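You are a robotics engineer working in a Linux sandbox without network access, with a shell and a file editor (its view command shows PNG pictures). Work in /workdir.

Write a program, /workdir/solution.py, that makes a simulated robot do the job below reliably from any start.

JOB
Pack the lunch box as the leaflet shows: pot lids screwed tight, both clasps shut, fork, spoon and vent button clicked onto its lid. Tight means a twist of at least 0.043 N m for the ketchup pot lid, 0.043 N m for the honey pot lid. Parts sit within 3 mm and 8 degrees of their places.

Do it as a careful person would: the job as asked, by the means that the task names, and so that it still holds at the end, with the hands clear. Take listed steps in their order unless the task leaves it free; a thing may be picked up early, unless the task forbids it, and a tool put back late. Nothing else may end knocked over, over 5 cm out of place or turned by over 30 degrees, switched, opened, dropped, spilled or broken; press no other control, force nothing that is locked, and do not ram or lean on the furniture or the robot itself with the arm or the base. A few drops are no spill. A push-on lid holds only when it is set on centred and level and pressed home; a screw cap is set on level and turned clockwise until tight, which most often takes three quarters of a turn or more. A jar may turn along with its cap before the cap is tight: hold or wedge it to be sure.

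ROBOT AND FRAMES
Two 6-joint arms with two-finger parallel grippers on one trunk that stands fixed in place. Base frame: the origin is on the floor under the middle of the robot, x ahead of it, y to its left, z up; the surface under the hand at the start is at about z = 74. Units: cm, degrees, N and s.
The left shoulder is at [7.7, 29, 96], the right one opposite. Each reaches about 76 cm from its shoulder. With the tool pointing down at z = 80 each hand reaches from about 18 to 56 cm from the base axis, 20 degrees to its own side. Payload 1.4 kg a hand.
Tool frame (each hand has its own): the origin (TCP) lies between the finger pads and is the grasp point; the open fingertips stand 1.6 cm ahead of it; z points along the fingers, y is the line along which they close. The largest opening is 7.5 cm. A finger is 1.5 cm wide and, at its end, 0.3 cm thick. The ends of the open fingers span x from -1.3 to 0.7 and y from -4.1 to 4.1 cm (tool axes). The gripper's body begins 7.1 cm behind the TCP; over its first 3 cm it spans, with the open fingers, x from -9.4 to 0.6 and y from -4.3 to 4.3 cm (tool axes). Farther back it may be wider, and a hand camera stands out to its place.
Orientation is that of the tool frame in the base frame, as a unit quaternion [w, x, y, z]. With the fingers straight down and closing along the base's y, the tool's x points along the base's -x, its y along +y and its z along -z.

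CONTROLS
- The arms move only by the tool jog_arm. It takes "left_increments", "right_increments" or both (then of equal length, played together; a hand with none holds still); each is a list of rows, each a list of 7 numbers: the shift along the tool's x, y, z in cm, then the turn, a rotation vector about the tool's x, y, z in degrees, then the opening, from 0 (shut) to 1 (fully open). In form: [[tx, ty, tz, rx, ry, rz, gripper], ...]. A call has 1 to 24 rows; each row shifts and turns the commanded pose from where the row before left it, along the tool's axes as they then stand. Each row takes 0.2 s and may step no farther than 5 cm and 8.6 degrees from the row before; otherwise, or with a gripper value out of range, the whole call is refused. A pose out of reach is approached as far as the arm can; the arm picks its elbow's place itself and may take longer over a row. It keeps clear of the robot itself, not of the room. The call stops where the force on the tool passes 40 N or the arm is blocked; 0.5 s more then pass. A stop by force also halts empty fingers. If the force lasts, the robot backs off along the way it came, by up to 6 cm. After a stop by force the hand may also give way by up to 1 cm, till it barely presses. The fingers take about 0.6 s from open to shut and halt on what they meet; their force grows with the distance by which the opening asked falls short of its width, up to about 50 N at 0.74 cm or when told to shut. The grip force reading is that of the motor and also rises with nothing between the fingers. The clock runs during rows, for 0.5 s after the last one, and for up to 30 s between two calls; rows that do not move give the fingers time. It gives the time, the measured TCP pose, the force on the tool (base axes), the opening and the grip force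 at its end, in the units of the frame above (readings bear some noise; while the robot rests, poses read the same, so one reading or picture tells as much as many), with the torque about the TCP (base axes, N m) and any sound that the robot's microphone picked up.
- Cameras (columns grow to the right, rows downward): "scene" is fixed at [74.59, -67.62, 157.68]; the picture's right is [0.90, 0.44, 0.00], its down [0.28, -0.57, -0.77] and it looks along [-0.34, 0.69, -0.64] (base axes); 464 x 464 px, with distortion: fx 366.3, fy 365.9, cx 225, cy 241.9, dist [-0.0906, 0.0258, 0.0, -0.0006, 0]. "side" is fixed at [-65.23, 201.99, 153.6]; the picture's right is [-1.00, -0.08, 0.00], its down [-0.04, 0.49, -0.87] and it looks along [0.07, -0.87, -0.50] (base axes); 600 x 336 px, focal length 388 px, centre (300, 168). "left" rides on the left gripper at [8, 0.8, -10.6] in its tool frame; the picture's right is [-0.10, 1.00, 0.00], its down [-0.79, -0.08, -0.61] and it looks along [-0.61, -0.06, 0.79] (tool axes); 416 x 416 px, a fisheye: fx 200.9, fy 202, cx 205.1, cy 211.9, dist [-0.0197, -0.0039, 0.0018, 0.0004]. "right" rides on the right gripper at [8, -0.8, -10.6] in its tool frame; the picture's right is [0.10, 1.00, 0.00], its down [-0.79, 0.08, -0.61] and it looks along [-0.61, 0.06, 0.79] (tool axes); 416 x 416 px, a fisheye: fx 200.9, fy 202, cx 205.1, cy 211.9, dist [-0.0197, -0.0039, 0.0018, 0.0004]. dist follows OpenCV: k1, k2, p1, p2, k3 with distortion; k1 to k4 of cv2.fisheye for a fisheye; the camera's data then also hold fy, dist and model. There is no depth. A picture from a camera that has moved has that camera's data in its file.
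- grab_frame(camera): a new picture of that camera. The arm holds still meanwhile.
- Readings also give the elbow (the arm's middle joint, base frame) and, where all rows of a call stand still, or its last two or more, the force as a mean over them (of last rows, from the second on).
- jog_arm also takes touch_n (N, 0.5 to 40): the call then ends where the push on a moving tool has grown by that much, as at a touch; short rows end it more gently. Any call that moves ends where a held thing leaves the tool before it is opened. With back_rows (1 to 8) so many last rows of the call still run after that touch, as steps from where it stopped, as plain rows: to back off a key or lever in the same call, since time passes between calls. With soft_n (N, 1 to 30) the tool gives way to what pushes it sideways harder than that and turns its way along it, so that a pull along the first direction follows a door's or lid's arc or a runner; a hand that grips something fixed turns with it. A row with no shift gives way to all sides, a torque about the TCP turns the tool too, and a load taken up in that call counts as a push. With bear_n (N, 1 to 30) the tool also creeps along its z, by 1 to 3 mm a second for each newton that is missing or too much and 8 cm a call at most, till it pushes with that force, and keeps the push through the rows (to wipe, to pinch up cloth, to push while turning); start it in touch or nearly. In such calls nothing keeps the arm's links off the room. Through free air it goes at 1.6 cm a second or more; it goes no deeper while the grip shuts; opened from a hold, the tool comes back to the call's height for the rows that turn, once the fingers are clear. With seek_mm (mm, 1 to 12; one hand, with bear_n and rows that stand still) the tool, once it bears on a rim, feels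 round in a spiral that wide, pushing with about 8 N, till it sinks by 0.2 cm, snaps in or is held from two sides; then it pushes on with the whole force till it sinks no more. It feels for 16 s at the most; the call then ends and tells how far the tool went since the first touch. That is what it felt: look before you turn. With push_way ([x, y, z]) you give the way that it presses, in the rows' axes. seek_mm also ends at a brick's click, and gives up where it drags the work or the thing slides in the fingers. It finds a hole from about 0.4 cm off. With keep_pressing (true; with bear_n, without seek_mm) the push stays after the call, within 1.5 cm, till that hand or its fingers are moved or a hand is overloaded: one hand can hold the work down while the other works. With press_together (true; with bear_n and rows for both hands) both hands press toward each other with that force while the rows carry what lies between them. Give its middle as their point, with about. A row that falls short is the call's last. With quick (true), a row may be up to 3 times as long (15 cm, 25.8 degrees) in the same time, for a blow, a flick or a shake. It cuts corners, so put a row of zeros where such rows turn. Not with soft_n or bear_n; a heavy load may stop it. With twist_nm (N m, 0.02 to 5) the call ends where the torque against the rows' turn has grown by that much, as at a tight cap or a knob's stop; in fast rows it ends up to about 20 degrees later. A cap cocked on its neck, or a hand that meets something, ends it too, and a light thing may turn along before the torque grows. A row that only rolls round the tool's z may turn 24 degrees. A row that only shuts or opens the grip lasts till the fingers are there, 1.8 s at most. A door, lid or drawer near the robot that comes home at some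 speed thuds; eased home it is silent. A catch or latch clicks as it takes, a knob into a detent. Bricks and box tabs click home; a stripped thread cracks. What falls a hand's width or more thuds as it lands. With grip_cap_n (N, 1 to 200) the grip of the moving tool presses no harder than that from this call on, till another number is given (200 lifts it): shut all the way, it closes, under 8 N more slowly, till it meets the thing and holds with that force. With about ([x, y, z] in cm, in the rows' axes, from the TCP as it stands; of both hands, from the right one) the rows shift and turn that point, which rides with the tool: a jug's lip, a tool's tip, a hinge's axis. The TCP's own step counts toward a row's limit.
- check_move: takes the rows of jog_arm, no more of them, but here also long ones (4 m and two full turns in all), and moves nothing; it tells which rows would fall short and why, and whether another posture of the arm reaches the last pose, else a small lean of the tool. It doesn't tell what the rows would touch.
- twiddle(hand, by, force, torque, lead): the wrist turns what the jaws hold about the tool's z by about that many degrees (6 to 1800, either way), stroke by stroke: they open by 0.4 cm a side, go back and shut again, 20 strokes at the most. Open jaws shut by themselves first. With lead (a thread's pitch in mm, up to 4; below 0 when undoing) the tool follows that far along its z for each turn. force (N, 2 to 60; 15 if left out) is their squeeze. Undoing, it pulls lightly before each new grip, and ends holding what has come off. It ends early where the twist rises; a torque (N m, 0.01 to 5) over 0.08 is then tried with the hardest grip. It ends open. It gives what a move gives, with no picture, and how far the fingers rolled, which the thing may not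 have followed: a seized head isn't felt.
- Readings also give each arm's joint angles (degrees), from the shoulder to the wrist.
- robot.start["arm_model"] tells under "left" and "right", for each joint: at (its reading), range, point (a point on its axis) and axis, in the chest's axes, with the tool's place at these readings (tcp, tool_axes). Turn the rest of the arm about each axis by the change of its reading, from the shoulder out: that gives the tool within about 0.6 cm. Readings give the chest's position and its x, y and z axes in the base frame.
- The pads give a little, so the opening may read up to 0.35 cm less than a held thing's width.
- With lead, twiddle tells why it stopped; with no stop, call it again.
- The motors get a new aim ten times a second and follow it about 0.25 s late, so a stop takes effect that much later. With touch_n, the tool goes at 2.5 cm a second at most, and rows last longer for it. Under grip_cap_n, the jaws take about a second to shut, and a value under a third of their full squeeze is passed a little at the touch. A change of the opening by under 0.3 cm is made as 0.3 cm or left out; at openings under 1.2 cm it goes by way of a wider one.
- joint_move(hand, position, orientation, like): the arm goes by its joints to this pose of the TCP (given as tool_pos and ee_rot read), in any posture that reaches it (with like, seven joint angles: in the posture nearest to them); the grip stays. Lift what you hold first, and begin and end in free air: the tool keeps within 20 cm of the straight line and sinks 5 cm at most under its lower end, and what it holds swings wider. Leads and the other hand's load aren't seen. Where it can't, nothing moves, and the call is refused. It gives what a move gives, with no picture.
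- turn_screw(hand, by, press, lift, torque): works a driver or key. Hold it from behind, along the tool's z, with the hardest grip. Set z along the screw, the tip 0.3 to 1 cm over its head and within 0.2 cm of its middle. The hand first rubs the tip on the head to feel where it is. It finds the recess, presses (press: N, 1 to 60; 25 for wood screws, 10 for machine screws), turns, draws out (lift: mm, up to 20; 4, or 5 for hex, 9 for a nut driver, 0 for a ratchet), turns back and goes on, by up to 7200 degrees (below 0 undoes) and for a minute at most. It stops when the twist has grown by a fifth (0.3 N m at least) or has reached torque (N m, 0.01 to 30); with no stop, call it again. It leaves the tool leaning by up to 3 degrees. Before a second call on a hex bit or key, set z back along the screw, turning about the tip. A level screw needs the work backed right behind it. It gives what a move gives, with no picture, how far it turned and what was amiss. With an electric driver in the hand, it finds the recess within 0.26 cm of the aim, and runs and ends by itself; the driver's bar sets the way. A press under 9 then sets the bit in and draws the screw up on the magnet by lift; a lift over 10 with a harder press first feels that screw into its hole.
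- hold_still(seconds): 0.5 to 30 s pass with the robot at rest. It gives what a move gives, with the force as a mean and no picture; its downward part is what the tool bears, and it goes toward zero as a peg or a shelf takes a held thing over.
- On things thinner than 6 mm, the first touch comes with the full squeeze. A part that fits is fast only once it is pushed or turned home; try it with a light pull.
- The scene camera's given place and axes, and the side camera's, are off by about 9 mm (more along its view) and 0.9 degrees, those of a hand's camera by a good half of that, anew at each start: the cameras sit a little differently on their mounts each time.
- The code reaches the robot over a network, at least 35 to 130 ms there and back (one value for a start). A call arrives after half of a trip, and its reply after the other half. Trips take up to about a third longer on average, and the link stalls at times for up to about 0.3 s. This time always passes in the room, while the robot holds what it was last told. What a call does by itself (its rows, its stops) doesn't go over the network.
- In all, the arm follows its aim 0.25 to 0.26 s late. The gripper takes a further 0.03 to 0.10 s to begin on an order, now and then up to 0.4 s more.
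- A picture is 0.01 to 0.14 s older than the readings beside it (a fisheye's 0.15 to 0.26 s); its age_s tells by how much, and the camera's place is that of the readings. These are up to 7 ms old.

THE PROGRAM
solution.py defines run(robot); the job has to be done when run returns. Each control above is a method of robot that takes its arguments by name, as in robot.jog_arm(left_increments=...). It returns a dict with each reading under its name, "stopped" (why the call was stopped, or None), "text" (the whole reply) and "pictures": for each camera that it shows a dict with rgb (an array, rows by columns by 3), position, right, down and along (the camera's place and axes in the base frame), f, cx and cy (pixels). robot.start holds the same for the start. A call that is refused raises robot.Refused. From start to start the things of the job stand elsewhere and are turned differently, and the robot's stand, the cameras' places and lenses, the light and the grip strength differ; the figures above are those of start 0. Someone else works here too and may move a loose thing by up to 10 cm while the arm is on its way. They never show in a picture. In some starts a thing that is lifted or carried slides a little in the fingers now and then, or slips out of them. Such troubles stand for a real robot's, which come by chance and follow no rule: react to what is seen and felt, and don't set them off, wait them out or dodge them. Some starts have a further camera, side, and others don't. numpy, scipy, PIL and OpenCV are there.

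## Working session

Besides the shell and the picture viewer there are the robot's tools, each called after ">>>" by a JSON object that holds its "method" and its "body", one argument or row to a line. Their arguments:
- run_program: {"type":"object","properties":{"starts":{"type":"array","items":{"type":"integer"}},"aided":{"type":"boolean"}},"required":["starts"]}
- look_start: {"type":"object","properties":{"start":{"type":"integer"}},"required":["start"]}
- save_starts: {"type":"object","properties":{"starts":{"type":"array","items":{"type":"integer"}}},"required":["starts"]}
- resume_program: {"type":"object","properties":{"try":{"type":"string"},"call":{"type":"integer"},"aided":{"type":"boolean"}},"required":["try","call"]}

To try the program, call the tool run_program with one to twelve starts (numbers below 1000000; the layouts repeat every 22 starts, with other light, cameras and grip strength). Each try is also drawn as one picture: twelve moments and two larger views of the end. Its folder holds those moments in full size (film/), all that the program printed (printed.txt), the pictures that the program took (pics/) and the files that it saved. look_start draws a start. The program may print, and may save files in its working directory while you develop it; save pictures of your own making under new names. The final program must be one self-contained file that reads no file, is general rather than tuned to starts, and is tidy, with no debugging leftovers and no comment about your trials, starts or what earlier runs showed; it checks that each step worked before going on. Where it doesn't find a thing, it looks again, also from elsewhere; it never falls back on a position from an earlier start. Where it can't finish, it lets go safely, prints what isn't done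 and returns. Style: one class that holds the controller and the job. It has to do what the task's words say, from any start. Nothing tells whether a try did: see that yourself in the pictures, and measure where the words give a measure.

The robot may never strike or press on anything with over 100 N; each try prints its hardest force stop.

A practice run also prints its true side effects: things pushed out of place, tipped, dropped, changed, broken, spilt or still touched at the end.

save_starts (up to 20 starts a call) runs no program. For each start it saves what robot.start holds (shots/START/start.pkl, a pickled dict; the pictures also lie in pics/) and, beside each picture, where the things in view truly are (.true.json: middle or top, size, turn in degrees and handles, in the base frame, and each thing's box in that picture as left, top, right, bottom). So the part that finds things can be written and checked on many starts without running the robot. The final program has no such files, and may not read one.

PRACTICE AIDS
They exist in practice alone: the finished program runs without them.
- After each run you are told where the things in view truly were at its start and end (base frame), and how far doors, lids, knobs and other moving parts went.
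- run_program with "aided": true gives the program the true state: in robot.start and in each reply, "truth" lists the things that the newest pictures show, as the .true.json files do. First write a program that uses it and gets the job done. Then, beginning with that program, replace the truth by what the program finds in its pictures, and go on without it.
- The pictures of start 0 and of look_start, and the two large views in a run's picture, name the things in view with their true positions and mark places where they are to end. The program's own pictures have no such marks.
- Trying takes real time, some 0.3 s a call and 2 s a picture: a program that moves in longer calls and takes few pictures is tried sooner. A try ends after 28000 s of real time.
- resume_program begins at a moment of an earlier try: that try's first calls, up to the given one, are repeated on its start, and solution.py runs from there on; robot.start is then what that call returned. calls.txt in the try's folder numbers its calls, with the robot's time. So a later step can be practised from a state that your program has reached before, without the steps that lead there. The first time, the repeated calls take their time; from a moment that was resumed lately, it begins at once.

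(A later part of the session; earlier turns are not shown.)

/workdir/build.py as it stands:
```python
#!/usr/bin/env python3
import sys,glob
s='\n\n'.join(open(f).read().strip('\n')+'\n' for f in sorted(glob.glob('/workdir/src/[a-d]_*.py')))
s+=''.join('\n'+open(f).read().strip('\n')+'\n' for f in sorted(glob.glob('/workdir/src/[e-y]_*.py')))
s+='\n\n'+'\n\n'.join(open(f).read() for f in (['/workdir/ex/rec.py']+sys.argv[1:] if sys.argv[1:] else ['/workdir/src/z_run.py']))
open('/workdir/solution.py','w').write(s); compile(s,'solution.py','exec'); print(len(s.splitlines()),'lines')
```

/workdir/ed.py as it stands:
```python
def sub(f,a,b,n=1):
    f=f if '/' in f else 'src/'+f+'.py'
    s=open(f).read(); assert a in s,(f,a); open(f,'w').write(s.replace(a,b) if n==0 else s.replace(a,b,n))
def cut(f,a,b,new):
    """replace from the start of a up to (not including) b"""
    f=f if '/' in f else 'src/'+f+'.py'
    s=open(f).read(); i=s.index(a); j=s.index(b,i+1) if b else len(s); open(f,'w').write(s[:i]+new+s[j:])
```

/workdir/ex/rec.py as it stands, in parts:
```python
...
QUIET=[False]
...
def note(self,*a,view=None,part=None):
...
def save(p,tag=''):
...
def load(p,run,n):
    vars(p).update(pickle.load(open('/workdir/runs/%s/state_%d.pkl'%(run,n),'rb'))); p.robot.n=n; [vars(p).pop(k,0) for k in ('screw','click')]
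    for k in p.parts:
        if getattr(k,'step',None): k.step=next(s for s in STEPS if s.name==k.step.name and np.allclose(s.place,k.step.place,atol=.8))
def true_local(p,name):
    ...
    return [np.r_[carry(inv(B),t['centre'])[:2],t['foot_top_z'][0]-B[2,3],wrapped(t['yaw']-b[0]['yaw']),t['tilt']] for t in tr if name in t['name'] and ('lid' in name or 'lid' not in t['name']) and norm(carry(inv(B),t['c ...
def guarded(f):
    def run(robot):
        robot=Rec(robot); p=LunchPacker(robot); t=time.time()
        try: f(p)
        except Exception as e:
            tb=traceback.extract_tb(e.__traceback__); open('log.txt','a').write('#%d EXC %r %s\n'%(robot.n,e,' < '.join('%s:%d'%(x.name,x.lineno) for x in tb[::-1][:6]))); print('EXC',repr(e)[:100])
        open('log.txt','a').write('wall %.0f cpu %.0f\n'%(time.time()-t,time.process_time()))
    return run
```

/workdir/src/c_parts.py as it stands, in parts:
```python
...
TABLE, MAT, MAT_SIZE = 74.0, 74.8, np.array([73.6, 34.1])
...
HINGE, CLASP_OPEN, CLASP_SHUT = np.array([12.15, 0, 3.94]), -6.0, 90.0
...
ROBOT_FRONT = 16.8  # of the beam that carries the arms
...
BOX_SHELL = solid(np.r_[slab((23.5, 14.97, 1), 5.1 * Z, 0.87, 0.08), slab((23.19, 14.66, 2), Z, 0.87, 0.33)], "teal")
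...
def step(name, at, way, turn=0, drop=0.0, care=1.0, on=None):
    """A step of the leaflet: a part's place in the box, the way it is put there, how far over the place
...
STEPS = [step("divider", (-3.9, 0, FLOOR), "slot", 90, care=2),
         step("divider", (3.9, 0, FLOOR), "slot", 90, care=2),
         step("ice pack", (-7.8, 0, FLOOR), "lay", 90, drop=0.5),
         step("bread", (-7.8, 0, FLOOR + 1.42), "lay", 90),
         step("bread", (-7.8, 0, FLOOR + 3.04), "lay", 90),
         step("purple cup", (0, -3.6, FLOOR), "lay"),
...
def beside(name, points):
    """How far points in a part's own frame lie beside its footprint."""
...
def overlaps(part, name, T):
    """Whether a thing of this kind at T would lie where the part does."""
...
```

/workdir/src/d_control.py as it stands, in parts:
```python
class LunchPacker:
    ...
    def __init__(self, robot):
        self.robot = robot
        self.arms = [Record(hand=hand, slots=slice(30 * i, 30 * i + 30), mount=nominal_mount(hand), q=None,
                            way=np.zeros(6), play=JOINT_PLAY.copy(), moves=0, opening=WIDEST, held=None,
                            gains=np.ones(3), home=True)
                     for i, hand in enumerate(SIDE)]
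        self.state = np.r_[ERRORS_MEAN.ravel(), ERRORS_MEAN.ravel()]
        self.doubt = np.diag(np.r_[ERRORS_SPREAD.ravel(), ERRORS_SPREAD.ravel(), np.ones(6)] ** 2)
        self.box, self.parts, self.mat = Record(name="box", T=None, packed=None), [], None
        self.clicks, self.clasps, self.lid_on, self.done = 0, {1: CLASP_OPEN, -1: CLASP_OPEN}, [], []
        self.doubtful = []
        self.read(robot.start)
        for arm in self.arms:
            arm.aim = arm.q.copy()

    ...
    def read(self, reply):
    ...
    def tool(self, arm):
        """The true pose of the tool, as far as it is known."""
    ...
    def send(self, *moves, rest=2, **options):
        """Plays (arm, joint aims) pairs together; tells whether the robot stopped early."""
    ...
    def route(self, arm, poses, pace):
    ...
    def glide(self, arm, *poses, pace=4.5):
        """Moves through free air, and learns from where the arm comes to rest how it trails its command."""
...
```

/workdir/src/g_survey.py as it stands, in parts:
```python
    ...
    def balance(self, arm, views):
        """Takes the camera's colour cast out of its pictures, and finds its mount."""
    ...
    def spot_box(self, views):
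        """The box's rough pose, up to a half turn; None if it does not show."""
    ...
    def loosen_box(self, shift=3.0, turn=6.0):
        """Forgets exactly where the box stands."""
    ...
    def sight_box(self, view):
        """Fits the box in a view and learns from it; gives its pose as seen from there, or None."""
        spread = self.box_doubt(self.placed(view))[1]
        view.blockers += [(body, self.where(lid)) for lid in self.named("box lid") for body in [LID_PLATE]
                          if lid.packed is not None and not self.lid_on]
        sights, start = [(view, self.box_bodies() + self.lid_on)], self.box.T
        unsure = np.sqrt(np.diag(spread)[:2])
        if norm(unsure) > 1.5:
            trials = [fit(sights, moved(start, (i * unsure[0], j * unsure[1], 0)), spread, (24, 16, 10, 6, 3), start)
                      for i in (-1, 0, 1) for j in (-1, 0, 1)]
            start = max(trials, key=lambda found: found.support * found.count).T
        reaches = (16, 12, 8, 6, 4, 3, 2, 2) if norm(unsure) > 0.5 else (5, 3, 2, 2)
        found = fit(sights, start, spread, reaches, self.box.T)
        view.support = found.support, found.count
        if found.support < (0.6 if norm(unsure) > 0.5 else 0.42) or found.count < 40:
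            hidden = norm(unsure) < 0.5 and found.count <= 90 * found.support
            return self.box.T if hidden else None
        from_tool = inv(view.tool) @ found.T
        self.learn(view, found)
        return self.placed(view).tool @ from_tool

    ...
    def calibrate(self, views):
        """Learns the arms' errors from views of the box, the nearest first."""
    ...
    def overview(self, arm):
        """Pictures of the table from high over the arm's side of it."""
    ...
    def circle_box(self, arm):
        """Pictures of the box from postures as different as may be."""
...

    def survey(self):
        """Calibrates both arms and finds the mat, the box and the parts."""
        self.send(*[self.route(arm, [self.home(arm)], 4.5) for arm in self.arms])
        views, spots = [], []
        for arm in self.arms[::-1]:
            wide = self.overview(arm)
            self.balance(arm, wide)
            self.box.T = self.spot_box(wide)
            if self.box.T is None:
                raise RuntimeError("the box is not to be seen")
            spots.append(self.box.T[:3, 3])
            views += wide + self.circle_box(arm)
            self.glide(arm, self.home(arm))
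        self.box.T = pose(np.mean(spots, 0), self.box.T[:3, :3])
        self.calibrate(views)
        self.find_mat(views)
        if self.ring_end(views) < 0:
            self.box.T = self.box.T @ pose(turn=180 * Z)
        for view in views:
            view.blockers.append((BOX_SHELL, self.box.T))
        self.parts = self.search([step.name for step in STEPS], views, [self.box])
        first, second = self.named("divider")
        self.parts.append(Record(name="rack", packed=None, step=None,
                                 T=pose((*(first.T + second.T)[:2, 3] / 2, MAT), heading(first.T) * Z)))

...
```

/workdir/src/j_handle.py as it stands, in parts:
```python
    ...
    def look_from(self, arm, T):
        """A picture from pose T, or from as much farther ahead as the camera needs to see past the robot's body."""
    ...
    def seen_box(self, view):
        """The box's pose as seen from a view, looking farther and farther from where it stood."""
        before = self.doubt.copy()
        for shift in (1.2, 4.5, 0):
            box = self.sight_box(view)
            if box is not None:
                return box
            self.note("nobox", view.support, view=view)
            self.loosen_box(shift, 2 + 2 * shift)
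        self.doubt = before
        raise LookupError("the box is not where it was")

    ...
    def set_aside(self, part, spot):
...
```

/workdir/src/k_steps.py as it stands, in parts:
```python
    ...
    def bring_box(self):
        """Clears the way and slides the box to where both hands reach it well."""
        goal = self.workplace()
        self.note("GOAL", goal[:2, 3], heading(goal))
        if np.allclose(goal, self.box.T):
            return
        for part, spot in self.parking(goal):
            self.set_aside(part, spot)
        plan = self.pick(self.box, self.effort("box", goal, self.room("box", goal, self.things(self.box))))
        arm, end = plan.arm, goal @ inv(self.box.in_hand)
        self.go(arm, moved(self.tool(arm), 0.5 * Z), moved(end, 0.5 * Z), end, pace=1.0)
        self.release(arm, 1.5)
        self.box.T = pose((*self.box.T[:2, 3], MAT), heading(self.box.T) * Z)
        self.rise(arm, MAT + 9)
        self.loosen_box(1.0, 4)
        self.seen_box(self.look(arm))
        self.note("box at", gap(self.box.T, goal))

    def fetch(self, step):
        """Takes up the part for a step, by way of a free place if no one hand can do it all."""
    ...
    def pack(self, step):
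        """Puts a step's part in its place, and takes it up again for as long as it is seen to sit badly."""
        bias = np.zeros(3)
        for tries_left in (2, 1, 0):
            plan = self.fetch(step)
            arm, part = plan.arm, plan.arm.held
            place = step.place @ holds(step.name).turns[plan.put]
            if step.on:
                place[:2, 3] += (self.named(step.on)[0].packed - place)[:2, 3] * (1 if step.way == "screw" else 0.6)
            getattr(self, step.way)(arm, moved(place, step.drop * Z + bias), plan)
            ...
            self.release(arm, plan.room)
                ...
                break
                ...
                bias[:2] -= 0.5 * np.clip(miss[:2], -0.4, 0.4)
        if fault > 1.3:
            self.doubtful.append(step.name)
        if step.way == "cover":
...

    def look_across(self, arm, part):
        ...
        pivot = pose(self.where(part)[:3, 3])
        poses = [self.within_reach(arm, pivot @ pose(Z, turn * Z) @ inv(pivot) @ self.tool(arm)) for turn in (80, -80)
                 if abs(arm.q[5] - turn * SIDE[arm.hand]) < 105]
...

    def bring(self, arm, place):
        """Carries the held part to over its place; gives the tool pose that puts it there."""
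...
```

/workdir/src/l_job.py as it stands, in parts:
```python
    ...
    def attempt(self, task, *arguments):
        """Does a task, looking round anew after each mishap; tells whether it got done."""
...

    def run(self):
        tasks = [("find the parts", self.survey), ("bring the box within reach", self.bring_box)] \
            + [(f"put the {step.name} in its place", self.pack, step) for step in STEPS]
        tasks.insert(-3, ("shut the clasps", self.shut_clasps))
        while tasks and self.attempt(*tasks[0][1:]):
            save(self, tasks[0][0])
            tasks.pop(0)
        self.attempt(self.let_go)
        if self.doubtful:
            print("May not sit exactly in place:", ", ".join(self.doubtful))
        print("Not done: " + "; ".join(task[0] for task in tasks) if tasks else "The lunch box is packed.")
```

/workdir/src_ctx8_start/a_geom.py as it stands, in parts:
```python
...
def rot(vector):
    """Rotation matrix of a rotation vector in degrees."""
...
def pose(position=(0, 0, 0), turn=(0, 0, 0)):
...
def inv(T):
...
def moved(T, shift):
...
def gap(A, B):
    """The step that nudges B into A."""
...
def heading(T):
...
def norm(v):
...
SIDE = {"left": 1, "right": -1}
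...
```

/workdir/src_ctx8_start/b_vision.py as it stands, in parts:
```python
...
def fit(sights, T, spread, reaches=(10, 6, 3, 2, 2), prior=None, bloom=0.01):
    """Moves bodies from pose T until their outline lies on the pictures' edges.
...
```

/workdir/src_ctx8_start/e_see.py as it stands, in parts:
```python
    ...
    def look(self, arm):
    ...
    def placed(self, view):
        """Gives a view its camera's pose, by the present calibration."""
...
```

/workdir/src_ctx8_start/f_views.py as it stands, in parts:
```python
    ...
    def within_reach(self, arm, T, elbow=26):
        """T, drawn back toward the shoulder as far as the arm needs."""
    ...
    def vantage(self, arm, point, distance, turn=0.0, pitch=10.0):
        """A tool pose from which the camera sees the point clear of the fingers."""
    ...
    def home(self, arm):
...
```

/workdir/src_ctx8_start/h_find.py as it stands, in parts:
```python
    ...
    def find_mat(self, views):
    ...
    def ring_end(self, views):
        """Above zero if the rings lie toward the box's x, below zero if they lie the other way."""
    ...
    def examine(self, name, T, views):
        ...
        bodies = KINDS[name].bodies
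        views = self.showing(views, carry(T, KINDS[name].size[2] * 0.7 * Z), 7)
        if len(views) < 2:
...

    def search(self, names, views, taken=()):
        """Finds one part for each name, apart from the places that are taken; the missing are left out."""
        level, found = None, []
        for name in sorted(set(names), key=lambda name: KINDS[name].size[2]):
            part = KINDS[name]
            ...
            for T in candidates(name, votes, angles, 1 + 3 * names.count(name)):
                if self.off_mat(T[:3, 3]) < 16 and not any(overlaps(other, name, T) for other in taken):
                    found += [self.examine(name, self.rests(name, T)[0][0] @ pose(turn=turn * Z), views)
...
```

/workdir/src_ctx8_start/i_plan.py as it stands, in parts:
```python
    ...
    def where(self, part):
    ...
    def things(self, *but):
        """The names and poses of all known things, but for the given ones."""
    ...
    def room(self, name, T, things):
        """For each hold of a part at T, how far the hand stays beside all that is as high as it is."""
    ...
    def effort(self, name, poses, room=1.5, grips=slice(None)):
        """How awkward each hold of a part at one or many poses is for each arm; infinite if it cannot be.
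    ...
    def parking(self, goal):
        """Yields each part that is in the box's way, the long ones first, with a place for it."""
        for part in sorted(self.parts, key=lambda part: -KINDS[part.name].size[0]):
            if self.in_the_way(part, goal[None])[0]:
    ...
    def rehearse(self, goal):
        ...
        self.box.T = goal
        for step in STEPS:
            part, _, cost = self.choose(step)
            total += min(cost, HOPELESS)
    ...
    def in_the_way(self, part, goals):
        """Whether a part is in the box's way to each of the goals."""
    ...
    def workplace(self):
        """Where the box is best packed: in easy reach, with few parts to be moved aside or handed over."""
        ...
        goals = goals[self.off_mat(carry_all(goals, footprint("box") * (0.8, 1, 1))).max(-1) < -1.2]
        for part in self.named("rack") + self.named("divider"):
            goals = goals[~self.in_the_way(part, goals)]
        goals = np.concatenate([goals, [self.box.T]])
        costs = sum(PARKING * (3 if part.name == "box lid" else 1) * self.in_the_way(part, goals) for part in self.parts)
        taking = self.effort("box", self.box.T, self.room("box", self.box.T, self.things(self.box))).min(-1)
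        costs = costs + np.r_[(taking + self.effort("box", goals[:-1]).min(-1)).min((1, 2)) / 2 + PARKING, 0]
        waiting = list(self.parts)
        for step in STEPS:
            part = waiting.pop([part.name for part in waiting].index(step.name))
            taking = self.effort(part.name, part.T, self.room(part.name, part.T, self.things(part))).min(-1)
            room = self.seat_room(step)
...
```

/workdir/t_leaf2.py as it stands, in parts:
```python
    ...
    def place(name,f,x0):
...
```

```bash
cd /workdir && python3 - <<'E'
from ed import *
sub('g_survey','''        if norm(unsure) > 1.5:
            trials = [fit(sights, moved(start, (i * unsure[0], j * unsure[1], 0)), spread, (24, 16, 10, 6, 3), start)
                      for i in (-1, 0, 1) for j in (-1, 0, 1)]
''','''        if norm(unsure) > 1.5:
            shares = np.linspace(-1, 1, 3 if unsure.max() < 7 else 7)
            trials = [fit(sights, moved(start, (i * unsure[0], j * unsure[1], 0)), spread, (24, 16, 10, 6, 3), start)
                      for i in shares for j in shares]
''')
sub('j_handle','''        for shift in (1.2, 4.5, 0):''','''        for shift in (1.2, 11, 0):''')
sub('j_handle','self.loosen_box(shift, 2 + 2 * shift)','self.loosen_box(shift, 3 + shift)')
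cut('g_survey','    def survey(',None,'''    def sweep_mat(self, arm):
        """Pictures of the arm's half of the mat from nearer by, from other places each time."""
        views, side = [], SIDE[arm.hand]
        shift = (0, 5, -5)[self.sweeps // 2 % 3]
        self.sweeps += 1
        for along, ahead in ((37, 9), (21, 9), (5, 9), (5, -9), (21, -9), (37, -9)):
            point = self.mat[:3, 3] + rot((heading(self.mat) - 90) * Z) @ (ahead, side * (along + shift), 1)
            T = self.vantage(arm, point, 22, 4 * shift * side, 4 + 0.7 * max(point[0] - 38, 0))
            T = moved(T, (max(ROBOT_FRONT + 6 - T[0, 3], 0), 0, max(87 - T[2, 3], 0)))
            self.glide(arm, self.within_reach(arm, T, 45))
            views.append(self.look(arm))
        self.glide(arm, self.home(arm))
        return views

    def survey(self):
        """Calibrates both arms and finds the mat, the box and the parts."""
        self.send(*[self.route(arm, [self.home(arm)], 4.5) for arm in self.arms])
        wide, near, spots = [], [], []
        for arm in self.arms[::-1]:
            views = self.overview(arm)
            self.balance(arm, views)
            wide += views
            self.box.T = self.spot_box(views)
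            if self.box.T is None:
                raise LookupError("the box is not to be seen")
            spots.append(self.box.T[:3, 3])
            near += self.circle_box(arm)
            self.glide(arm, self.home(arm))
        self.box.T = pose(np.mean(spots, 0), self.box.T[:3, :3])
        if not self.calibrate(wide + near):
            raise LookupError("the pictures of the box do not agree")
        self.find_mat(wide + near)
        if self.ring_end(wide + near) < 0:
            self.box.T = self.box.T @ pose(turn=180 * Z)
        near.clear()
        names = [step.name for step in STEPS]
        parts = self.search(names, wide + self.sweep_mat(self.arms[0]) + self.sweep_mat(self.arms[1]))
        for part in parts:
            names.remove(part.name)
        if names:
            raise LookupError("not to be seen: " + ", ".join(names))
        first, second = (part.T for part in parts if part.name == "divider")
        self.parts = parts + [Record(name="rack", packed=None, step=None,
                                     T=pose((*(first + second)[:2, 3] / 2, MAT), heading(first) * Z))]

    def look_again(self):
        """Finds the box and the loose parts anew, after something has moved."""
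        views = []
        for arm in self.arms:
            views += self.overview(arm) + self.sweep_mat(arm)
        for view in sorted(views, key=lambda view: norm(view.T[:3, 3] - self.box.T[:3, 3]))[3::-1]:
            self.seen_box(view)
        loose = [part for part in self.loose() if part.name != "rack"]
        for found in self.search([part.name for part in loose], views):
            part = min((part for part in loose if part.name == found.name), key=lambda part: norm(gap(part.T, found.T)[:2]))
            self.note("again", part.name, gap(found.T, part.T), found.rating)
            part.T, loose = found.T, [other for other in loose if other is not part]
        for part in loose:
            self.note("missing", part.name, part.T[:3, 3])
            local = inv(self.box.T) @ part.T
            if part.step and beside("box", local[:3, 3]) < 0:
                part.packed = pose((*local[:2, 3], part.step.place[2, 3]), heading(local) * Z)

    def named(self, name):
        return [part for part in self.parts if part.name == name]

    def loose(self):
        return [part for part in self.parts if part.packed is None]
''')
sub('h_find','''    def search(self, names, views, taken=()):
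        """Finds one part for each name, apart from the places that are taken; the missing are left out."""
        level, found = None, []
''','''    def search(self, names, views):
        """Finds one part for each name, outside the box; the missing are left out."""
        level, found = None, []
        for view in views:
            self.placed(view).blockers.append((BOX_SHELL, self.box.T))
''')
sub('h_find','not any(overlaps(other, name, T) for other in taken)','not overlaps(self.box, name, T)')
sub('h_find','0.7 * Z), 7)','0.7 * Z), 6)')
sub('d_control','self.lid_on, self.done = 0, {1: CLASP_OPEN, -1: CLASP_OPEN}, [], []\n        self.doubtful = []','self.lid_on = 0, {1: CLASP_OPEN, -1: CLASP_OPEN}, []\n        self.steps, self.doubtful, self.sweeps, self.station = list(STEPS), [], 0, None')
sub('i_plan','for part in sorted(self.parts, key','for part in sorted(self.loose(), key')
sub('i_plan','        for step in STEPS:\n','        for step in self.steps:\n',0)
sub('i_plan','''        for part in self.named("rack") + self.named("divider"):
            goals = goals[~self.in_the_way(part, goals)]
''','''        for part in self.loose():
            if part.name in ("rack", "divider"):
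                goals = goals[~self.in_the_way(part, goals)]
''')
sub('i_plan','self.in_the_way(part, goals) for part in self.parts)','self.in_the_way(part, goals) for part in self.loose())')
sub('i_plan','''        waiting = list(self.parts)
''','''        waiting = [part for part in self.parts if part.packed is None or part.step is self.steps[0]]
''')
sub('i_plan','taking = self.effort(part.name, part.T, self.room(part.name, part.T, self.things(part))).min(-1)','taking = self.effort(part.name, self.where(part), self.room(part.name, self.where(part), self.things(part))).min(-1)')
sub('k_steps','''        goal = self.workplace()
        self.note("GOAL", goal[:2, 3], heading(goal))
        if np.allclose(goal, self.box.T):
            return
        for part, spot in self.parking(goal):
            self.set_aside(part, spot)
''','''        goal = self.workplace()
        self.note("GOAL", goal[:2, 3], heading(goal))
        if np.allclose(goal, self.box.T):
            self.station = goal
            return
        for part, spot in self.parking(goal):
            if spot.cost == np.inf:
                raise LookupError(f"there is no place for the {part.name}")
            self.set_aside(part, spot)
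''')
sub('k_steps','''        self.note("box at", gap(self.box.T, goal))
''','''        self.note("box at", gap(self.box.T, goal))
        self.station = self.box.T
''')
sub('k_steps','''        bias = np.zeros(3)
''','''        if not self.lid_on and (self.station is None or norm(gap(self.box.T, self.station)[:2]) > 3):
            self.bring_box()
            save(self, "box")
        bias = np.zeros(3)
''')
sub('k_steps','''        if fault > 1.3:
''','''        self.steps.pop(0)
        if fault > 1.3:
''')
cut('l_job','    def run(',None,'''    def run(self):
        working = self.attempt(self.survey)
        save(self, "survey")
        self.resume(working)

    def resume(self, working):
        while working and self.steps:
            if self.lid_on and min(self.clasps.values()) < CLASP_SHUT:
                working = self.attempt(self.shut_clasps)
            else:
                working = self.attempt(self.pack, self.steps[0])
            save(self, self.steps[0].name if self.steps else "end")
        self.attempt(self.let_go)
        left = [step.name for step in self.steps] + ["clasps"] * int(min(self.clasps.values()) < CLASP_SHUT)
        if self.doubtful:
            print("May not sit exactly in place:", ", ".join(self.doubtful))
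        print("Not done: " + ", ".join(left) if left else "The lunch box is packed.")
''')
s=open('ex/rec.py').read()
s=s.replace("def guarded(f):","def where(e): return ' < '.join('%s:%d'%(x.name,x.lineno) for x in traceback.extract_tb(e.__traceback__)[::-1][:5])\ndef guarded(f):")
s=s.replace("""    for k in p.parts:
        if getattr""","""    p.steps=STEPS[len(STEPS)-len(p.steps):]
    for k in p.parts:
        if getattr""")
s=s.replace("open('log.txt','a').write('wall %.0f cpu %.0f\\n'%(time.time()-t,time.process_time()))","import resource; open('log.txt','a').write('wall %.0f cpu %.0f mem %d\\n'%(time.time()-t,time.process_time(),resource.getrusage(0).ru_maxrss/1e3))")
open('ex/rec.py','w').write(s)
E
cat > ex/all.py <<'E'
@guarded
def run(p):
    QUIET[0]=True; p.run()
E
./build.py ex/all.py; grep -n "def load" -A5 ex/rec.py; free -m
```

```text
2072 lines
29:def load(p,run,n):
30-    vars(p).update(pickle.load(open('/workdir/runs/%s/state_%d.pkl'%(run,n),'rb'))); p.robot.n=n; [vars(p).pop(k,0) for k in ('screw','click')]
31-    p.steps=STEPS[len(STEPS)-len(p.steps):]
32-    for k in p.parts:
33-        if getattr(k,'step',None): k.step=next(s for s in STEPS if s.name==k.step.name and np.allclose(s.place,k.step.place,atol=.8))
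34-def true_local(p,name):
               total        used        free      shared  buff/cache   available
Mem:            3984         303        3742          13         126        3681
Swap:              0           0           0
```

```bash
cd /workdir && python3 - <<'E'
from ed import *
cut('k_steps','        poses = [self.within_reach(arm, pivot @','    def bring(','''        turn = -np.copysign(80, arm.q[5] * SIDE[arm.hand])
        return self.look_from(arm, self.within_reach(arm, pivot @ pose(Z, turn * Z) @ inv(pivot) @ self.tool(arm), 40))

''')
E
cat > lg.py <<'E'
"""lg.py RUNNO [all]: one line per start with troubles and ends"""
import sys,glob,re
for d in sorted(glob.glob(f'/workdir/runs/{int(sys.argv[1]):03d}_start*'),key=lambda d:int(d.split('start')[1])):
    try: L=open(d+'/log.txt').read().split('\n')
    except OSError: print(d,'no log'); continue
    sv=[l for l in L if 'SAVED' in l]; print('==',d.split('/')[-1],sv[-1] if sv else '',L[-2] if L[-2].startswith('wall') else 'running '+L[-2][:30])
    for l in L:
        m=re.match(r'(#\d+) END (.*?) ([\d.]+) \[(.*?)\](.*)',l)
        if m and float(m[3])>=1 or re.search('TROUBLE|EXC|!!|nobox|missing',l) and 'heard: click' not in l: print('  ',l[:210])
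E
./build.py ex/all.py
```

```text
2071 lines
```

>>> {"method": "run_program", "body": {
  "starts": [0,1,2,4,5,6],
  "aided": true
}}

```text
start 0: the program ran to its end; ended at 1339 s after 885 calls; force stops 1, the hardest at 40 N; side effects: none; picture: runs/037_start0/film.png
truly, at the start (base frame, cm): lunch box middle [50.6, 1.6, 77.6], turned -96.0 degrees; divider middle [51.0, -15.3, 77.5], turned -88.0 degrees; divider middle [51.2, -19.7, 77.5], turned -88.0 degrees; ice pack middle [48.3, -29.3, 75.5], turned -177.0 degrees; egg bread finger middle [58.5, -28.2, 75.6], turned -102.0 degrees; egg bread finger middle [41.5, -28.1, 75.6], turned 163.0 degrees; pink snack cup middle [30.5, 4.2, 76.1], turned -113.0 degrees; purple snack cup middle [28.2, -10.7, 76.1], turned 140.0 degrees; cherry tomato middle [38.7, -13.9, 76.2], turned -88.0 degrees; round cheese middle [53.8, 19.1, 75.8], turned -90.0 degrees; ketchup pot middle [38.5, 21.8, 76.5], turned 92.0 degrees; honey pot middle [25.4, 36.5, 76.5], turned 170.0 degrees; lunch box lid middle [45.6, 33.3, 76.2], turned 2.0 degrees; ketchup pot lid middle [23.6, 29.4, 75.2], turned -61.0 degrees; honey pot lid middle [26.3, 45.4, 74.6], turned 23.0 degrees; lunch fork middle [37.5, 12.6, 75.3], turned -88.0 degrees
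truly, at the end (base frame, cm): lunch box middle [40.1, 0.6, 77.6], turned -66.0 degrees; divider middle [40.5, -0.3, 79.1], turned 94.0 degrees; divider middle [38.5, 4.2, 77.4], turned -66.0 degrees; ice pack middle [37.1, 7.7, 75.9], turned -66.0 degrees; egg bread finger middle [36.8, 7.6, 79.0], turned -66.0 degrees; egg bread finger middle [36.9, 7.6, 77.4], turned 115.0 degrees; pink snack cup middle [43.3, 2.1, 76.5], turned -31.0 degrees; purple snack cup middle [36.2, -0.8, 76.5], turned 140.0 degrees; cherry tomato middle [43.4, 2.1, 77.0], turned 0.0 degrees; round cheese middle [36.3, -0.8, 76.6], turned -69.0 degrees; ketchup pot middle [38.6, 21.8, 76.5], turned 92.0 degrees; honey pot middle [40.0, -7.9, 77.2], turned 82.0 degrees; lunch box lid middle [45.6, 33.3, 76.2], turned 2.0 degrees; ketchup pot lid middle [23.6, 29.4, 75.2], turned -61.0 degrees; honey pot lid middle [26.3, 45.4, 74.6], turned 23.0 degrees; lunch fork middle [29.2, 20.4, 75.3], turned -28.0 degrees
Trying again: the box is not where it was.
Trying again: the honey pot is out of reach.
Trying again: the honey pot is out of reach.
Trying again: the honey pot is out of reach.
Trying again: the honey pot is out of reach.
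May not sit exactly in place: divider
Not done: honey pot, ketchup pot, honey pot lid, ketchup pot lid, box lid, vent button, spoon, fork, clasps

start 1: the program ran to its end; ended at 695 s after 416 calls; force stops 0; side effects: none; picture: runs/037_start1/film.png
truly, at the start (base frame, cm): lunch box middle [55.4, -9.6, 77.6], turned -88.0 degrees; divider middle [56.4, -29.9, 77.5], turned -88.0 degrees; divider middle [56.5, -34.3, 77.5], turned -88.0 degrees; ice pack middle [63.1, -41.8, 75.5], turned -71.0 degrees; egg bread finger middle [32.4, -47.2, 75.5], turned 125.0 degrees; egg bread finger middle [42.4, -44.8, 75.6], turned -12.0 degrees; pink snack cup middle [30.3, -35.1, 75.9], turned -157.0 degrees; purple snack cup middle [38.6, -35.1, 76.1], turned 89.0 degrees; cherry tomato middle [44.1, -28.4, 76.2], turned -88.0 degrees; round cheese middle [35.6, -11.8, 75.8], turned -177.0 degrees; ketchup pot middle [31.6, -1.3, 76.5], turned -97.0 degrees; honey pot middle [35.0, 5.3, 76.5], turned -88.0 degrees; lunch box lid middle [52.8, 24.6, 76.1], turned 4.0 degrees; ketchup pot lid middle [31.2, 13.7, 75.4], turned 167.0 degrees; honey pot lid middle [30.1, 19.9, 75.4], turned 0.0 degrees; lunch fork middle [43.0, -2.0, 75.3], turned -88.0 degrees
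truly, at the end (base frame, cm): lunch box middle [41.6, -6.9, 77.6], turned -103.0 degrees; divider middle [42.5, -3.1, 77.4], turned -103.0 degrees; divider middle [40.9, -12.7, 78.4], turned -13.0 degrees; ice pack middle [63.1, -41.8, 75.5], turned -71.0 degrees; egg bread finger middle [32.3, -47.2, 75.5], turned 125.0 degrees; egg bread finger middle [42.4, -44.8, 75.6], turned -12.0 degrees; pink snack cup middle [30.3, -35.1, 75.9], turned -157.0 degrees; purple snack cup middle [38.6, -35.1, 76.1], turned 89.0 degrees; cherry tomato middle [44.1, -28.4, 76.2], turned -88.0 degrees; round cheese middle [48.6, -43.6, 75.8], turned 95.0 degrees; ketchup pot middle [31.6, -1.3, 76.5], turned -97.0 degrees; honey pot middle [33.1, 6.7, 76.5], turned -141.0 degrees; lunch box lid middle [52.8, 24.6, 76.1], turned 4.0 degrees; ketchup pot lid middle [31.2, 13.7, 75.4], turned 167.0 degrees; honey pot lid middle [30.1, 19.9, 75.4], turned 0.0 degrees; lunch fork middle [49.7, -38.7, 75.3], turned 152.0 degrees
Trying again: the divider is not in its place.
Trying again: the divider is out of reach.
Trying again: the divider is out of reach.
Trying again: the divider is out of reach.
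Trying again: the divider is out of reach.
Not done: divider, ice pack, bread, bread, purple cup, pink cup, cheese, tomato, honey pot, ketchup pot, honey pot lid, ketchup pot lid, box lid, vent button, spoon, fork, clasps

start 2: the program ran to its end; ended at 1188 s after 705 calls; force stops 0; side effects: none; picture: runs/037_start2/film.png
truly, at the start (base frame, cm): lunch box middle [59.4, -14.5, 77.6], turned -90.0 degrees; divider middle [59.7, -34.8, 77.5], turned -90.0 degrees; divider middle [59.7, -39.2, 77.5], turned -90.0 degrees; ice pack middle [67.8, -45.4, 75.5], turned 77.0 degrees; egg bread finger middle [42.7, -39.8, 75.6], turned -87.0 degrees; egg bread finger middle [38.1, -49.5, 75.6], turned -82.0 degrees; pink snack cup middle [38.4, -23.5, 76.1], turned 117.0 degrees; purple snack cup middle [33.4, -31.4, 75.9], turned -177.0 degrees; cherry tomato middle [47.4, -32.9, 76.2], turned -90.0 degrees; round cheese middle [52.7, -29.6, 75.8], turned -98.0 degrees; ketchup pot middle [37.6, 15.7, 76.5], turned 65.0 degrees; honey pot middle [34.7, 0.1, 76.5], turned -83.0 degrees; lunch box lid middle [56.6, 16.8, 76.2], turned 83.0 degrees; ketchup pot lid middle [41.7, 7.4, 75.4], turned 59.0 degrees; honey pot lid middle [36.0, 23.8, 75.0], turned -149.0 degrees; lunch fork middle [47.2, -6.4, 75.3], turned -90.0 degrees
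truly, at the end (base frame, cm): lunch box middle [45.6, -12.1, 77.6], turned -78.0 degrees; divider middle [45.1, -8.2, 80.0], turned -79.0 degrees; divider middle [47.8, -12.2, 78.3], turned -168.0 degrees; ice pack middle [67.8, -45.4, 75.5], turned 77.0 degrees; egg bread finger middle [42.7, -39.8, 75.6], turned -87.0 degrees; egg bread finger middle [38.1, -49.5, 75.6], turned -82.0 degrees; pink snack cup middle [56.0, -47.7, 76.1], turned 150.0 degrees; purple snack cup middle [33.3, -31.4, 75.9], turned -177.0 degrees; cherry tomato middle [47.4, -32.9, 76.2], turned -90.0 degrees; round cheese middle [52.7, -29.6, 75.8], turned -98.0 degrees; ketchup pot middle [37.6, 15.7, 76.5], turned 65.0 degrees; honey pot middle [41.3, -33.2, 76.5], turned -128.0 degrees; lunch box lid middle [56.6, 16.7, 76.2], turned 83.0 degrees; ketchup pot lid middle [41.7, 7.4, 75.4], turned 59.0 degrees; honey pot lid middle [36.0, 23.8, 75.0], turned -148.0 degrees; lunch fork middle [40.3, -44.3, 75.3], turned 179.0 degrees
Trying again: not to be seen: honey pot lid.
Trying again: not to be seen: honey pot.
Trying again: the divider is not in its place.
Trying again: the divider is not in its place.
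Trying again: the divider is not in its place.
Trying again: the divider is not in its place.
Trying again: the divider is not in its place.
May not sit exactly in place: divider
Not done: divider, ice pack, bread, bread, purple cup, pink cup, cheese, tomato, honey pot, ketchup pot, honey pot lid, ketchup pot lid, box lid, vent button, spoon, fork, clasps

start 4: the program ran to its end; ended at 882 s after 524 calls; force stops 0; side effects: none; picture: runs/037_start4/film.png
truly, at the start (base frame, cm): lunch box middle [53.7, 3.6, 77.6], turned -89.0 degrees; divider middle [54.5, -16.7, 77.5], turned -89.0 degrees; divider middle [54.5, -21.1, 77.5], turned -89.0 degrees; ice pack middle [58.4, -30.2, 75.5], turned 101.0 degrees; egg bread finger middle [37.6, -22.2, 75.6], turned -86.0 degrees; egg bread finger middle [29.8, -34.1, 75.4], turned -142.0 degrees; pink snack cup middle [28.3, -6.1, 76.0], turned 71.0 degrees; purple snack cup middle [41.1, -31.2, 76.1], turned -176.0 degrees; cherry tomato middle [42.1, -15.1, 76.2], turned -89.0 degrees; round cheese middle [30.2, 5.5, 75.8], turned -7.0 degrees; ketchup pot middle [35.5, 16.1, 76.5], turned -75.0 degrees; honey pot middle [26.5, 15.3, 76.1], turned -35.0 degrees; lunch box lid middle [52.7, 30.3, 76.2], turned -88.0 degrees; ketchup pot lid middle [34.3, 22.6, 75.4], turned 161.0 degrees; honey pot lid middle [27.2, 37.8, 75.1], turned 3.0 degrees; lunch fork middle [41.3, 11.4, 75.3], turned -89.0 degrees
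truly, at the end (base frame, cm): lunch box middle [41.1, 0.7, 77.6], turned -77.0 degrees; divider middle [54.5, -16.7, 77.5], turned -89.0 degrees; divider middle [42.9, 2.0, 78.3], turned 13.0 degrees; ice pack middle [58.4, -30.2, 75.5], turned 101.0 degrees; egg bread finger middle [37.6, -22.2, 75.6], turned -86.0 degrees; egg bread finger middle [29.8, -34.1, 75.4], turned -140.0 degrees; pink snack cup middle [28.3, -6.1, 76.0], turned 71.0 degrees; purple snack cup middle [41.1, -31.2, 76.1], turned -176.0 degrees; cherry tomato middle [33.4, -29.2, 76.2], turned -132.0 degrees; round cheese middle [47.4, -26.5, 75.8], turned -57.0 degrees; ketchup pot middle [32.0, -14.0, 76.5], turned -114.0 degrees; honey pot middle [26.5, 15.3, 76.1], turned -35.0 degrees; lunch box lid middle [52.7, 30.3, 76.2], turned -88.0 degrees; ketchup pot lid middle [34.3, 22.6, 75.4], turned 161.0 degrees; honey pot lid middle [27.2, 37.8, 75.1], turned 3.0 degrees; lunch fork middle [37.0, 34.2, 75.3], turned 1.0 degrees
Trying again: the divider is not in its place.
Trying again: the divider is not in its place.
Trying again: the divider does not sit well in the fingers.
Trying again: the divider is not where it was.
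Trying again: the divider is not where it was.
Not done: divider, divider, ice pack, bread, bread, purple cup, pink cup, cheese, tomato, honey pot, ketchup pot, honey pot lid, ketchup pot lid, box lid, vent button, spoon, fork, clasps

start 5: the program ran to its end; ended at 820 s after 535 calls; force stops 0; side effects: none; picture: runs/037_start5/film.png
truly, at the start (base frame, cm): lunch box middle [52.4, -17.1, 77.6], turned 85.0 degrees; divider middle [49.0, -34.3, 77.5], turned -90.0 degrees; divider middle [49.0, -38.7, 77.5], turned -90.0 degrees; ice pack middle [44.8, -48.9, 75.5], turned 162.0 degrees; egg bread finger middle [32.0, -39.5, 75.6], turned -87.0 degrees; egg bread finger middle [28.6, -51.2, 75.5], turned -161.0 degrees; pink snack cup middle [29.0, -22.5, 76.1], turned -90.0 degrees; purple snack cup middle [24.2, -31.8, 76.1], turned -73.0 degrees; cherry tomato middle [36.7, -32.5, 76.2], turned -90.0 degrees; round cheese middle [39.8, 3.5, 75.8], turned -15.0 degrees; ketchup pot middle [28.2, -11.1, 76.5], turned -169.0 degrees; honey pot middle [24.8, 3.0, 76.5], turned 144.0 degrees; lunch box lid middle [45.0, 14.5, 76.2], turned 0.0 degrees; ketchup pot lid middle [25.3, 10.6, 75.4], turned 135.0 degrees; honey pot lid middle [22.6, 23.2, 75.0], turned -172.0 degrees; lunch fork middle [36.3, -6.0, 75.3], turned -90.0 degrees
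truly, at the end (base frame, cm): lunch box middle [41.6, -11.3, 77.6], turned 106.0 degrees; divider middle [43.5, -18.2, 76.8], turned -97.0 degrees; divider middle [40.9, -6.9, 80.0], turned -72.0 degrees; ice pack middle [43.5, -16.2, 76.8], turned -97.0 degrees; egg bread finger middle [32.0, -39.5, 75.6], turned -87.0 degrees; egg bread finger middle [28.6, -51.3, 75.5], turned -161.0 degrees; pink snack cup middle [29.0, -22.5, 76.1], turned -90.0 degrees; purple snack cup middle [24.2, -31.8, 76.1], turned -73.0 degrees; cherry tomato middle [36.7, -32.5, 76.2], turned -90.0 degrees; round cheese middle [30.4, 4.4, 75.8], turned -46.0 degrees; ketchup pot middle [28.2, -11.1, 76.5], turned -169.0 degrees; honey pot middle [24.8, 3.0, 76.5], turned 144.0 degrees; lunch box lid middle [45.0, 14.5, 76.2], turned 0.0 degrees; ketchup pot lid middle [25.3, 10.6, 75.4], turned 135.0 degrees; honey pot lid middle [22.6, 23.2, 75.0], turned -172.0 degrees; lunch fork middle [31.7, -30.3, 75.3], turned -120.0 degrees
Trying again: the ice pack is not in its place.
Trying again: the ice pack is out of reach.
Trying again: the ice pack is out of reach.
Trying again: the ice pack is out of reach.
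Trying again: the ice pack is out of reach.
Not done: ice pack, bread, bread, purple cup, pink cup, cheese, tomato, honey pot, ketchup pot, honey pot lid, ketchup pot lid, box lid, vent button, spoon, fork, clasps

start 6: the program ran to its end; ended at 626 s after 365 calls; force stops 0; side effects: none; picture: runs/037_start6/film.png
truly, at the start (base frame, cm): lunch box middle [54.5, -3.9, 77.6], turned -89.0 degrees; divider middle [55.4, -24.2, 77.5], turned -89.0 degrees; divider middle [55.5, -28.6, 77.5], turned -89.0 degrees; ice pack middle [58.8, -40.1, 75.5], turned -105.0 degrees; egg bread finger middle [38.5, -29.8, 75.6], turned -86.0 degrees; egg bread finger middle [38.9, -40.2, 75.6], turned -90.0 degrees; pink snack cup middle [30.4, -11.3, 76.1], turned -154.0 degrees; purple snack cup middle [35.4, -21.6, 76.1], turned -89.0 degrees; cherry tomato middle [43.1, -22.7, 76.2], turned -89.0 degrees; round cheese middle [27.4, -24.7, 75.0], turned 15.0 degrees; ketchup pot middle [36.5, 3.4, 76.5], turned -143.0 degrees; honey pot middle [31.5, 13.9, 76.5], turned -88.0 degrees; lunch box lid middle [55.9, 32.7, 76.0], turned 108.0 degrees; ketchup pot lid middle [30.8, 19.8, 75.4], turned 179.0 degrees; honey pot lid middle [28.3, 26.6, 75.2], turned -177.0 degrees; lunch fork middle [42.2, 3.8, 75.3], turned -89.0 degrees
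truly, at the end (base frame, cm): lunch box middle [40.9, 0.7, 77.6], turned -81.0 degrees; divider middle [55.4, -24.2, 77.5], turned -89.0 degrees; divider middle [41.6, 4.1, 78.1], turned 9.0 degrees; ice pack middle [58.8, -40.1, 75.5], turned -105.0 degrees; egg bread finger middle [38.5, -29.8, 75.6], turned -86.0 degrees; egg bread finger middle [38.9, -40.2, 75.6], turned -90.0 degrees; pink snack cup middle [30.4, -11.3, 76.1], turned -154.0 degrees; purple snack cup middle [35.4, -21.6, 76.1], turned -89.0 degrees; round cheese middle [27.4, -24.7, 75.0], turned 15.0 degrees; ketchup pot middle [44.6, 29.1, 76.5], turned -97.0 degrees; honey pot middle [38.7, 20.4, 76.5], turned -34.0 degrees; lunch box lid middle [55.9, 32.7, 76.0], turned 108.0 degrees; ketchup pot lid middle [30.8, 19.8, 75.4], turned 179.0 degrees; honey pot lid middle [28.3, 26.6, 75.2], turned -177.0 degrees; lunch fork middle [40.8, 25.3, 75.3], turned -28.0 degrees; lunch spoon middle [46.4, -34.0, 75.3], turned -178.0 degrees
truly, parts that move: right lunch box clasp turns from 0 (shut) to 100 (open) degrees: 100 at the start, 100 to 100 on the way, 100 at the end; left lunch box clasp turns from 0 (shut) to 100 (open) degrees: 100 at the start, 100 to 100 on the way, 100 at the end
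Trying again: the divider is not in its place.
Trying again: the divider is out of reach.
Trying again: the divider is out of reach.
Trying again: the divider is out of reach.
Trying again: the divider is out of reach.
Not done: divider, divider, ice pack, bread, bread, purple cup, pink cup, cheese, tomato, honey pot, ketchup pot, honey pot lid, ketchup pot lid, box lid, vent button, spoon, fork, clasps
```

```bash
cd /workdir && python3 lg.py 37
```

```text
== 037_start0 #885 SAVED honey pot wall 1373 cpu 153 mem 363
   #188 END divider 1.12 [-.02 -.26 .13 .14 .86 -.14] [-3.90 .09 .40 .00 .00]
   #227 END divider 1.15 [0.12 .23 -.12 -.35 -.71 -.15] [-3.90 .09 .40 .00 .00]
   #258 END divider 1.13 [0.08 -.25 -.17 -.06 -1.06 -.13] [-3.90 .09 .40 .00 .00]
   #290 END divider 2.20 [-.37 .34 .24 -.24 1.97 1.11] [3.73 .75 .40 1.00 23.0] [-3.90 .09 .40 .00 .00]
   #320 END divider 1.72 [-.22 .33 .25 .87 2.43 -.21] [3.87 .58 .40 .00 23.0] [-3.90 .09 .40 .00 .00]
   #355 END divider 1.75 [-.12 .38 .22 .12 1.43 -.02] [3.95 .76 .40 -1.00 23.0] [-3.90 .09 .40 .00 .00]
   #473 END pink cup 1.81 [0.40 .13 .10 .34 -.32 1.02] [0.37 3.78 .40 27.0 .00]
   #484 !! [] stopped in row 4 (left hand): the held thing left the tool; the commanded pose is now the measured one
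   #490 !! [] stopped in row 2 (left hand): the force on the tool passed its limit at 40 N (the readings are from after the 
   #500 END pink cup 3.46 [0.10 .79 .10 .59 .59 -.07] [0.11 4.44 .40 21.0 .00]
   #634 END honey pot 1.13 [0.07 .08 .34 -.95 3.11 -1.18] [7.86 -3.50 .10 147.0 19.0]
   #684 nobox (np.float32(0.41072598), np.float32(96.10988))
   #684 nobox (np.float32(0.522464), np.float32(118.07686))
   #684 nobox (np.float32(0.5075519), np.float32(114.19917))
   #684 TROUBLE the box is not where it was seen_box:1597 < sighted:1668 < aligned:1800 < insert:1828 < seat:1840
   #747 TROUBLE the honey pot is out of reach pick:1626 < fetch:1740 < pack:1753 < attempt:1993
   #793 missing honey pot [53.0 -16.4 74.9]
   #793 TROUBLE the honey pot is out of reach pick:1626 < fetch:1740 < pack:1753 < attempt:1993
   #839 missing honey pot [53.0 -16.4 74.9]
   #839 TROUBLE the honey pot is out of reach pick:1626 < fetch:1740 < pack:1753 < attempt:1993
   #885 TROUBLE the honey pot is out of reach pick:1626 < fetch:1740 < pack:1753 < attempt:1993
== 037_start1 #416 SAVED divider wall 663 cpu 103 mem 381
   #230 TROUBLE the divider is not in its place inspect:1584 < pack:1763 < attempt:1993
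   #278 TROUBLE the divider is out of reach pick:1626 < fetch:1740 < pack:1753 < attempt:1993
   #324 TROUBLE the divider is out of reach pick:1626 < fetch:1740 < pack:1753 < attempt:1993
   #370 TROUBLE the divider is out of reach pick:1626 < fetch:1740 < pack:1753 < attempt:1993
   #416 TROUBLE the divider is out of reach pick:1626 < fetch:1740 < pack:1753 < attempt:1993
== 037_start2 #703 SAVED divider wall 1062 cpu 155 mem 503
   #66 TROUBLE not to be seen: honey pot lid survey:1208 < attempt:1993
   #131 TROUBLE not to be seen: honey pot survey:1208 < attempt:1993
   #320 END divider 1.45 [0.08 -.32 .23 .19 -1.24 .11] [-3.88 .01 .40 .00 .00]
   #356 END divider 1.58 [-.08 .35 -.01 .33 .78 .08] [-3.96 .13 .40 .00 .00]
   #395 END divider 2.56 [-.54 .23 .15 .38 3.66 1.71] [-3.94 .22 .40 -1.00 22.0]
   #423 END divider 1.57 [-.28 .00 .47 1.92 .02 2.34] [-3.92 .32 .40 -1.00 22.0] [3.76 .84 .40 .00 24.0]
   #461 END divider 1.82 [-.42 .04 .12 2.68 5.00 -.05] [-3.92 .32 .40 -1.00 22.0] [1.79 2.18 .40 -90.0 89.0]
   #504 TROUBLE the divider is not in its place inspect:1584 < pack:1763 < attempt:1993
   #551 missing divider [45.7 -16.0 75.2]
   #551 missing honey pot lid [35.7 23.9 74.6]
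   #553 TROUBLE the divider is not in its place inspect:1584 < locate:1559 < pick:1635 < fetch:1740 < pack:1753
   #601 missing divider [45.7 -16.0 75.2]
   #603 TROUBLE the divider is not in its place inspect:1584 < locate:1559 < pick:1635 < fetch:1740 < pack:1753
   #651 missing divider [45.7 -16.0 75.2]
   #653 TROUBLE the divider is not in its place inspect:1584 < locate:1559 < pick:1635 < fetch:1740 < pack:1753
   #701 missing divider [45.7 -16.0 75.2]
   #703 TROUBLE the divider is not in its place inspect:1584 < locate:1559 < pick:1635 < fetch:1740 < pack:1753
== 037_start4 #521 SAVED divider wall 798 cpu 106 mem 381
   #207 END divider 2.82 [-.60 .25 .38 -.07 -.43 1.36] [-4.41 .91 .40 -1.00 24.0]
   #237 END divider 1.63 [0.35 .12 .19 .18 -5.31 .19] [-3.87 2.33 .30 4.00 28.0]
   #273 TROUBLE the divider is not in its place inspect:1584 < pack:1763 < attempt:1993
   #320 missing divider [39.4 4.14 75.2]
   #354 TROUBLE the divider is not in its place inspect:1584 < pack:1763 < attempt:1993
   #401 missing divider [39.4 4.15 75.2]
   #411 TROUBLE the divider does not sit well in the fingers measure:1617 < sighted:1669 < bring:1789 < slot:1815 < pack:1758
   #470 TROUBLE the divider is not where it was locate:1569 < pick:1635 < fetch:1740 < pack:1753 < attempt:1993
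   #519 missing divider [49.1 -1.35 75.3]
   #521 TROUBLE the divider is not where it was locate:1569 < pick:1635 < fetch:1740 < pack:1753 < attempt:1993
== 037_start5 #535 SAVED ice pack wall 833 cpu 108 mem 503
   #173 END divider 1.22 [0.04 .28 .06 .00 .33 -.06] [-3.86 .05 .40 -180.0 .00]
   #208 nobox (np.float32(0.08485157), np.float32(20.109821))
   #248 END divider 1.30 [0.09 .28 .07 -.39 -1.04 -.03] [-6.68 -.06 .40 158.0 5.00] [3.93 -.09 .40 -180.0 .00]
   #287 END divider 1.40 [0.18 -.26 .40 .77 -.41 .94] [-6.68 -.06 .40 158.0 5.00] [3.63 -.42 .40 178.0 23.0]
   #349 TROUBLE the ice pack is not in its place inspect:1584 < pack:1763 < attempt:1993
   #397 missing ice pack [45.1 -18.1 75.2]
   #397 TROUBLE the ice pack is out of reach pick:1626 < fetch:1740 < pack:1753 < attempt:1993
   #443 TROUBLE the ice pack is out of reach pick:1626 < fetch:1740 < pack:1753 < attempt:1993
   #489 TROUBLE the ice pack is out of reach pick:1626 < fetch:1740 < pack:1753 < attempt:1993
   #535 TROUBLE the ice pack is out of reach pick:1626 < fetch:1740 < pack:1753 < attempt:1993
== 037_start6 #365 SAVED divider wall 590 cpu 105 mem 381
   #179 TROUBLE the divider is not in its place inspect:1584 < pack:1763 < attempt:1993
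   #227 TROUBLE the divider is out of reach pick:1626 < fetch:1740 < pack:1753 < attempt:1993
   #273 missing divider [72.4 -10.7 75.6]
   #273 TROUBLE the divider is out of reach pick:1626 < fetch:1740 < pack:1753 < attempt:1993
   #319 missing divider [72.4 -10.7 75.6]
   #319 TROUBLE the divider is out of reach pick:1626 < fetch:1740 < pack:1753 < attempt:1993
   #365 TROUBLE the divider is out of reach pick:1626 < fetch:1740 < pack:1753 < attempt:1993
```

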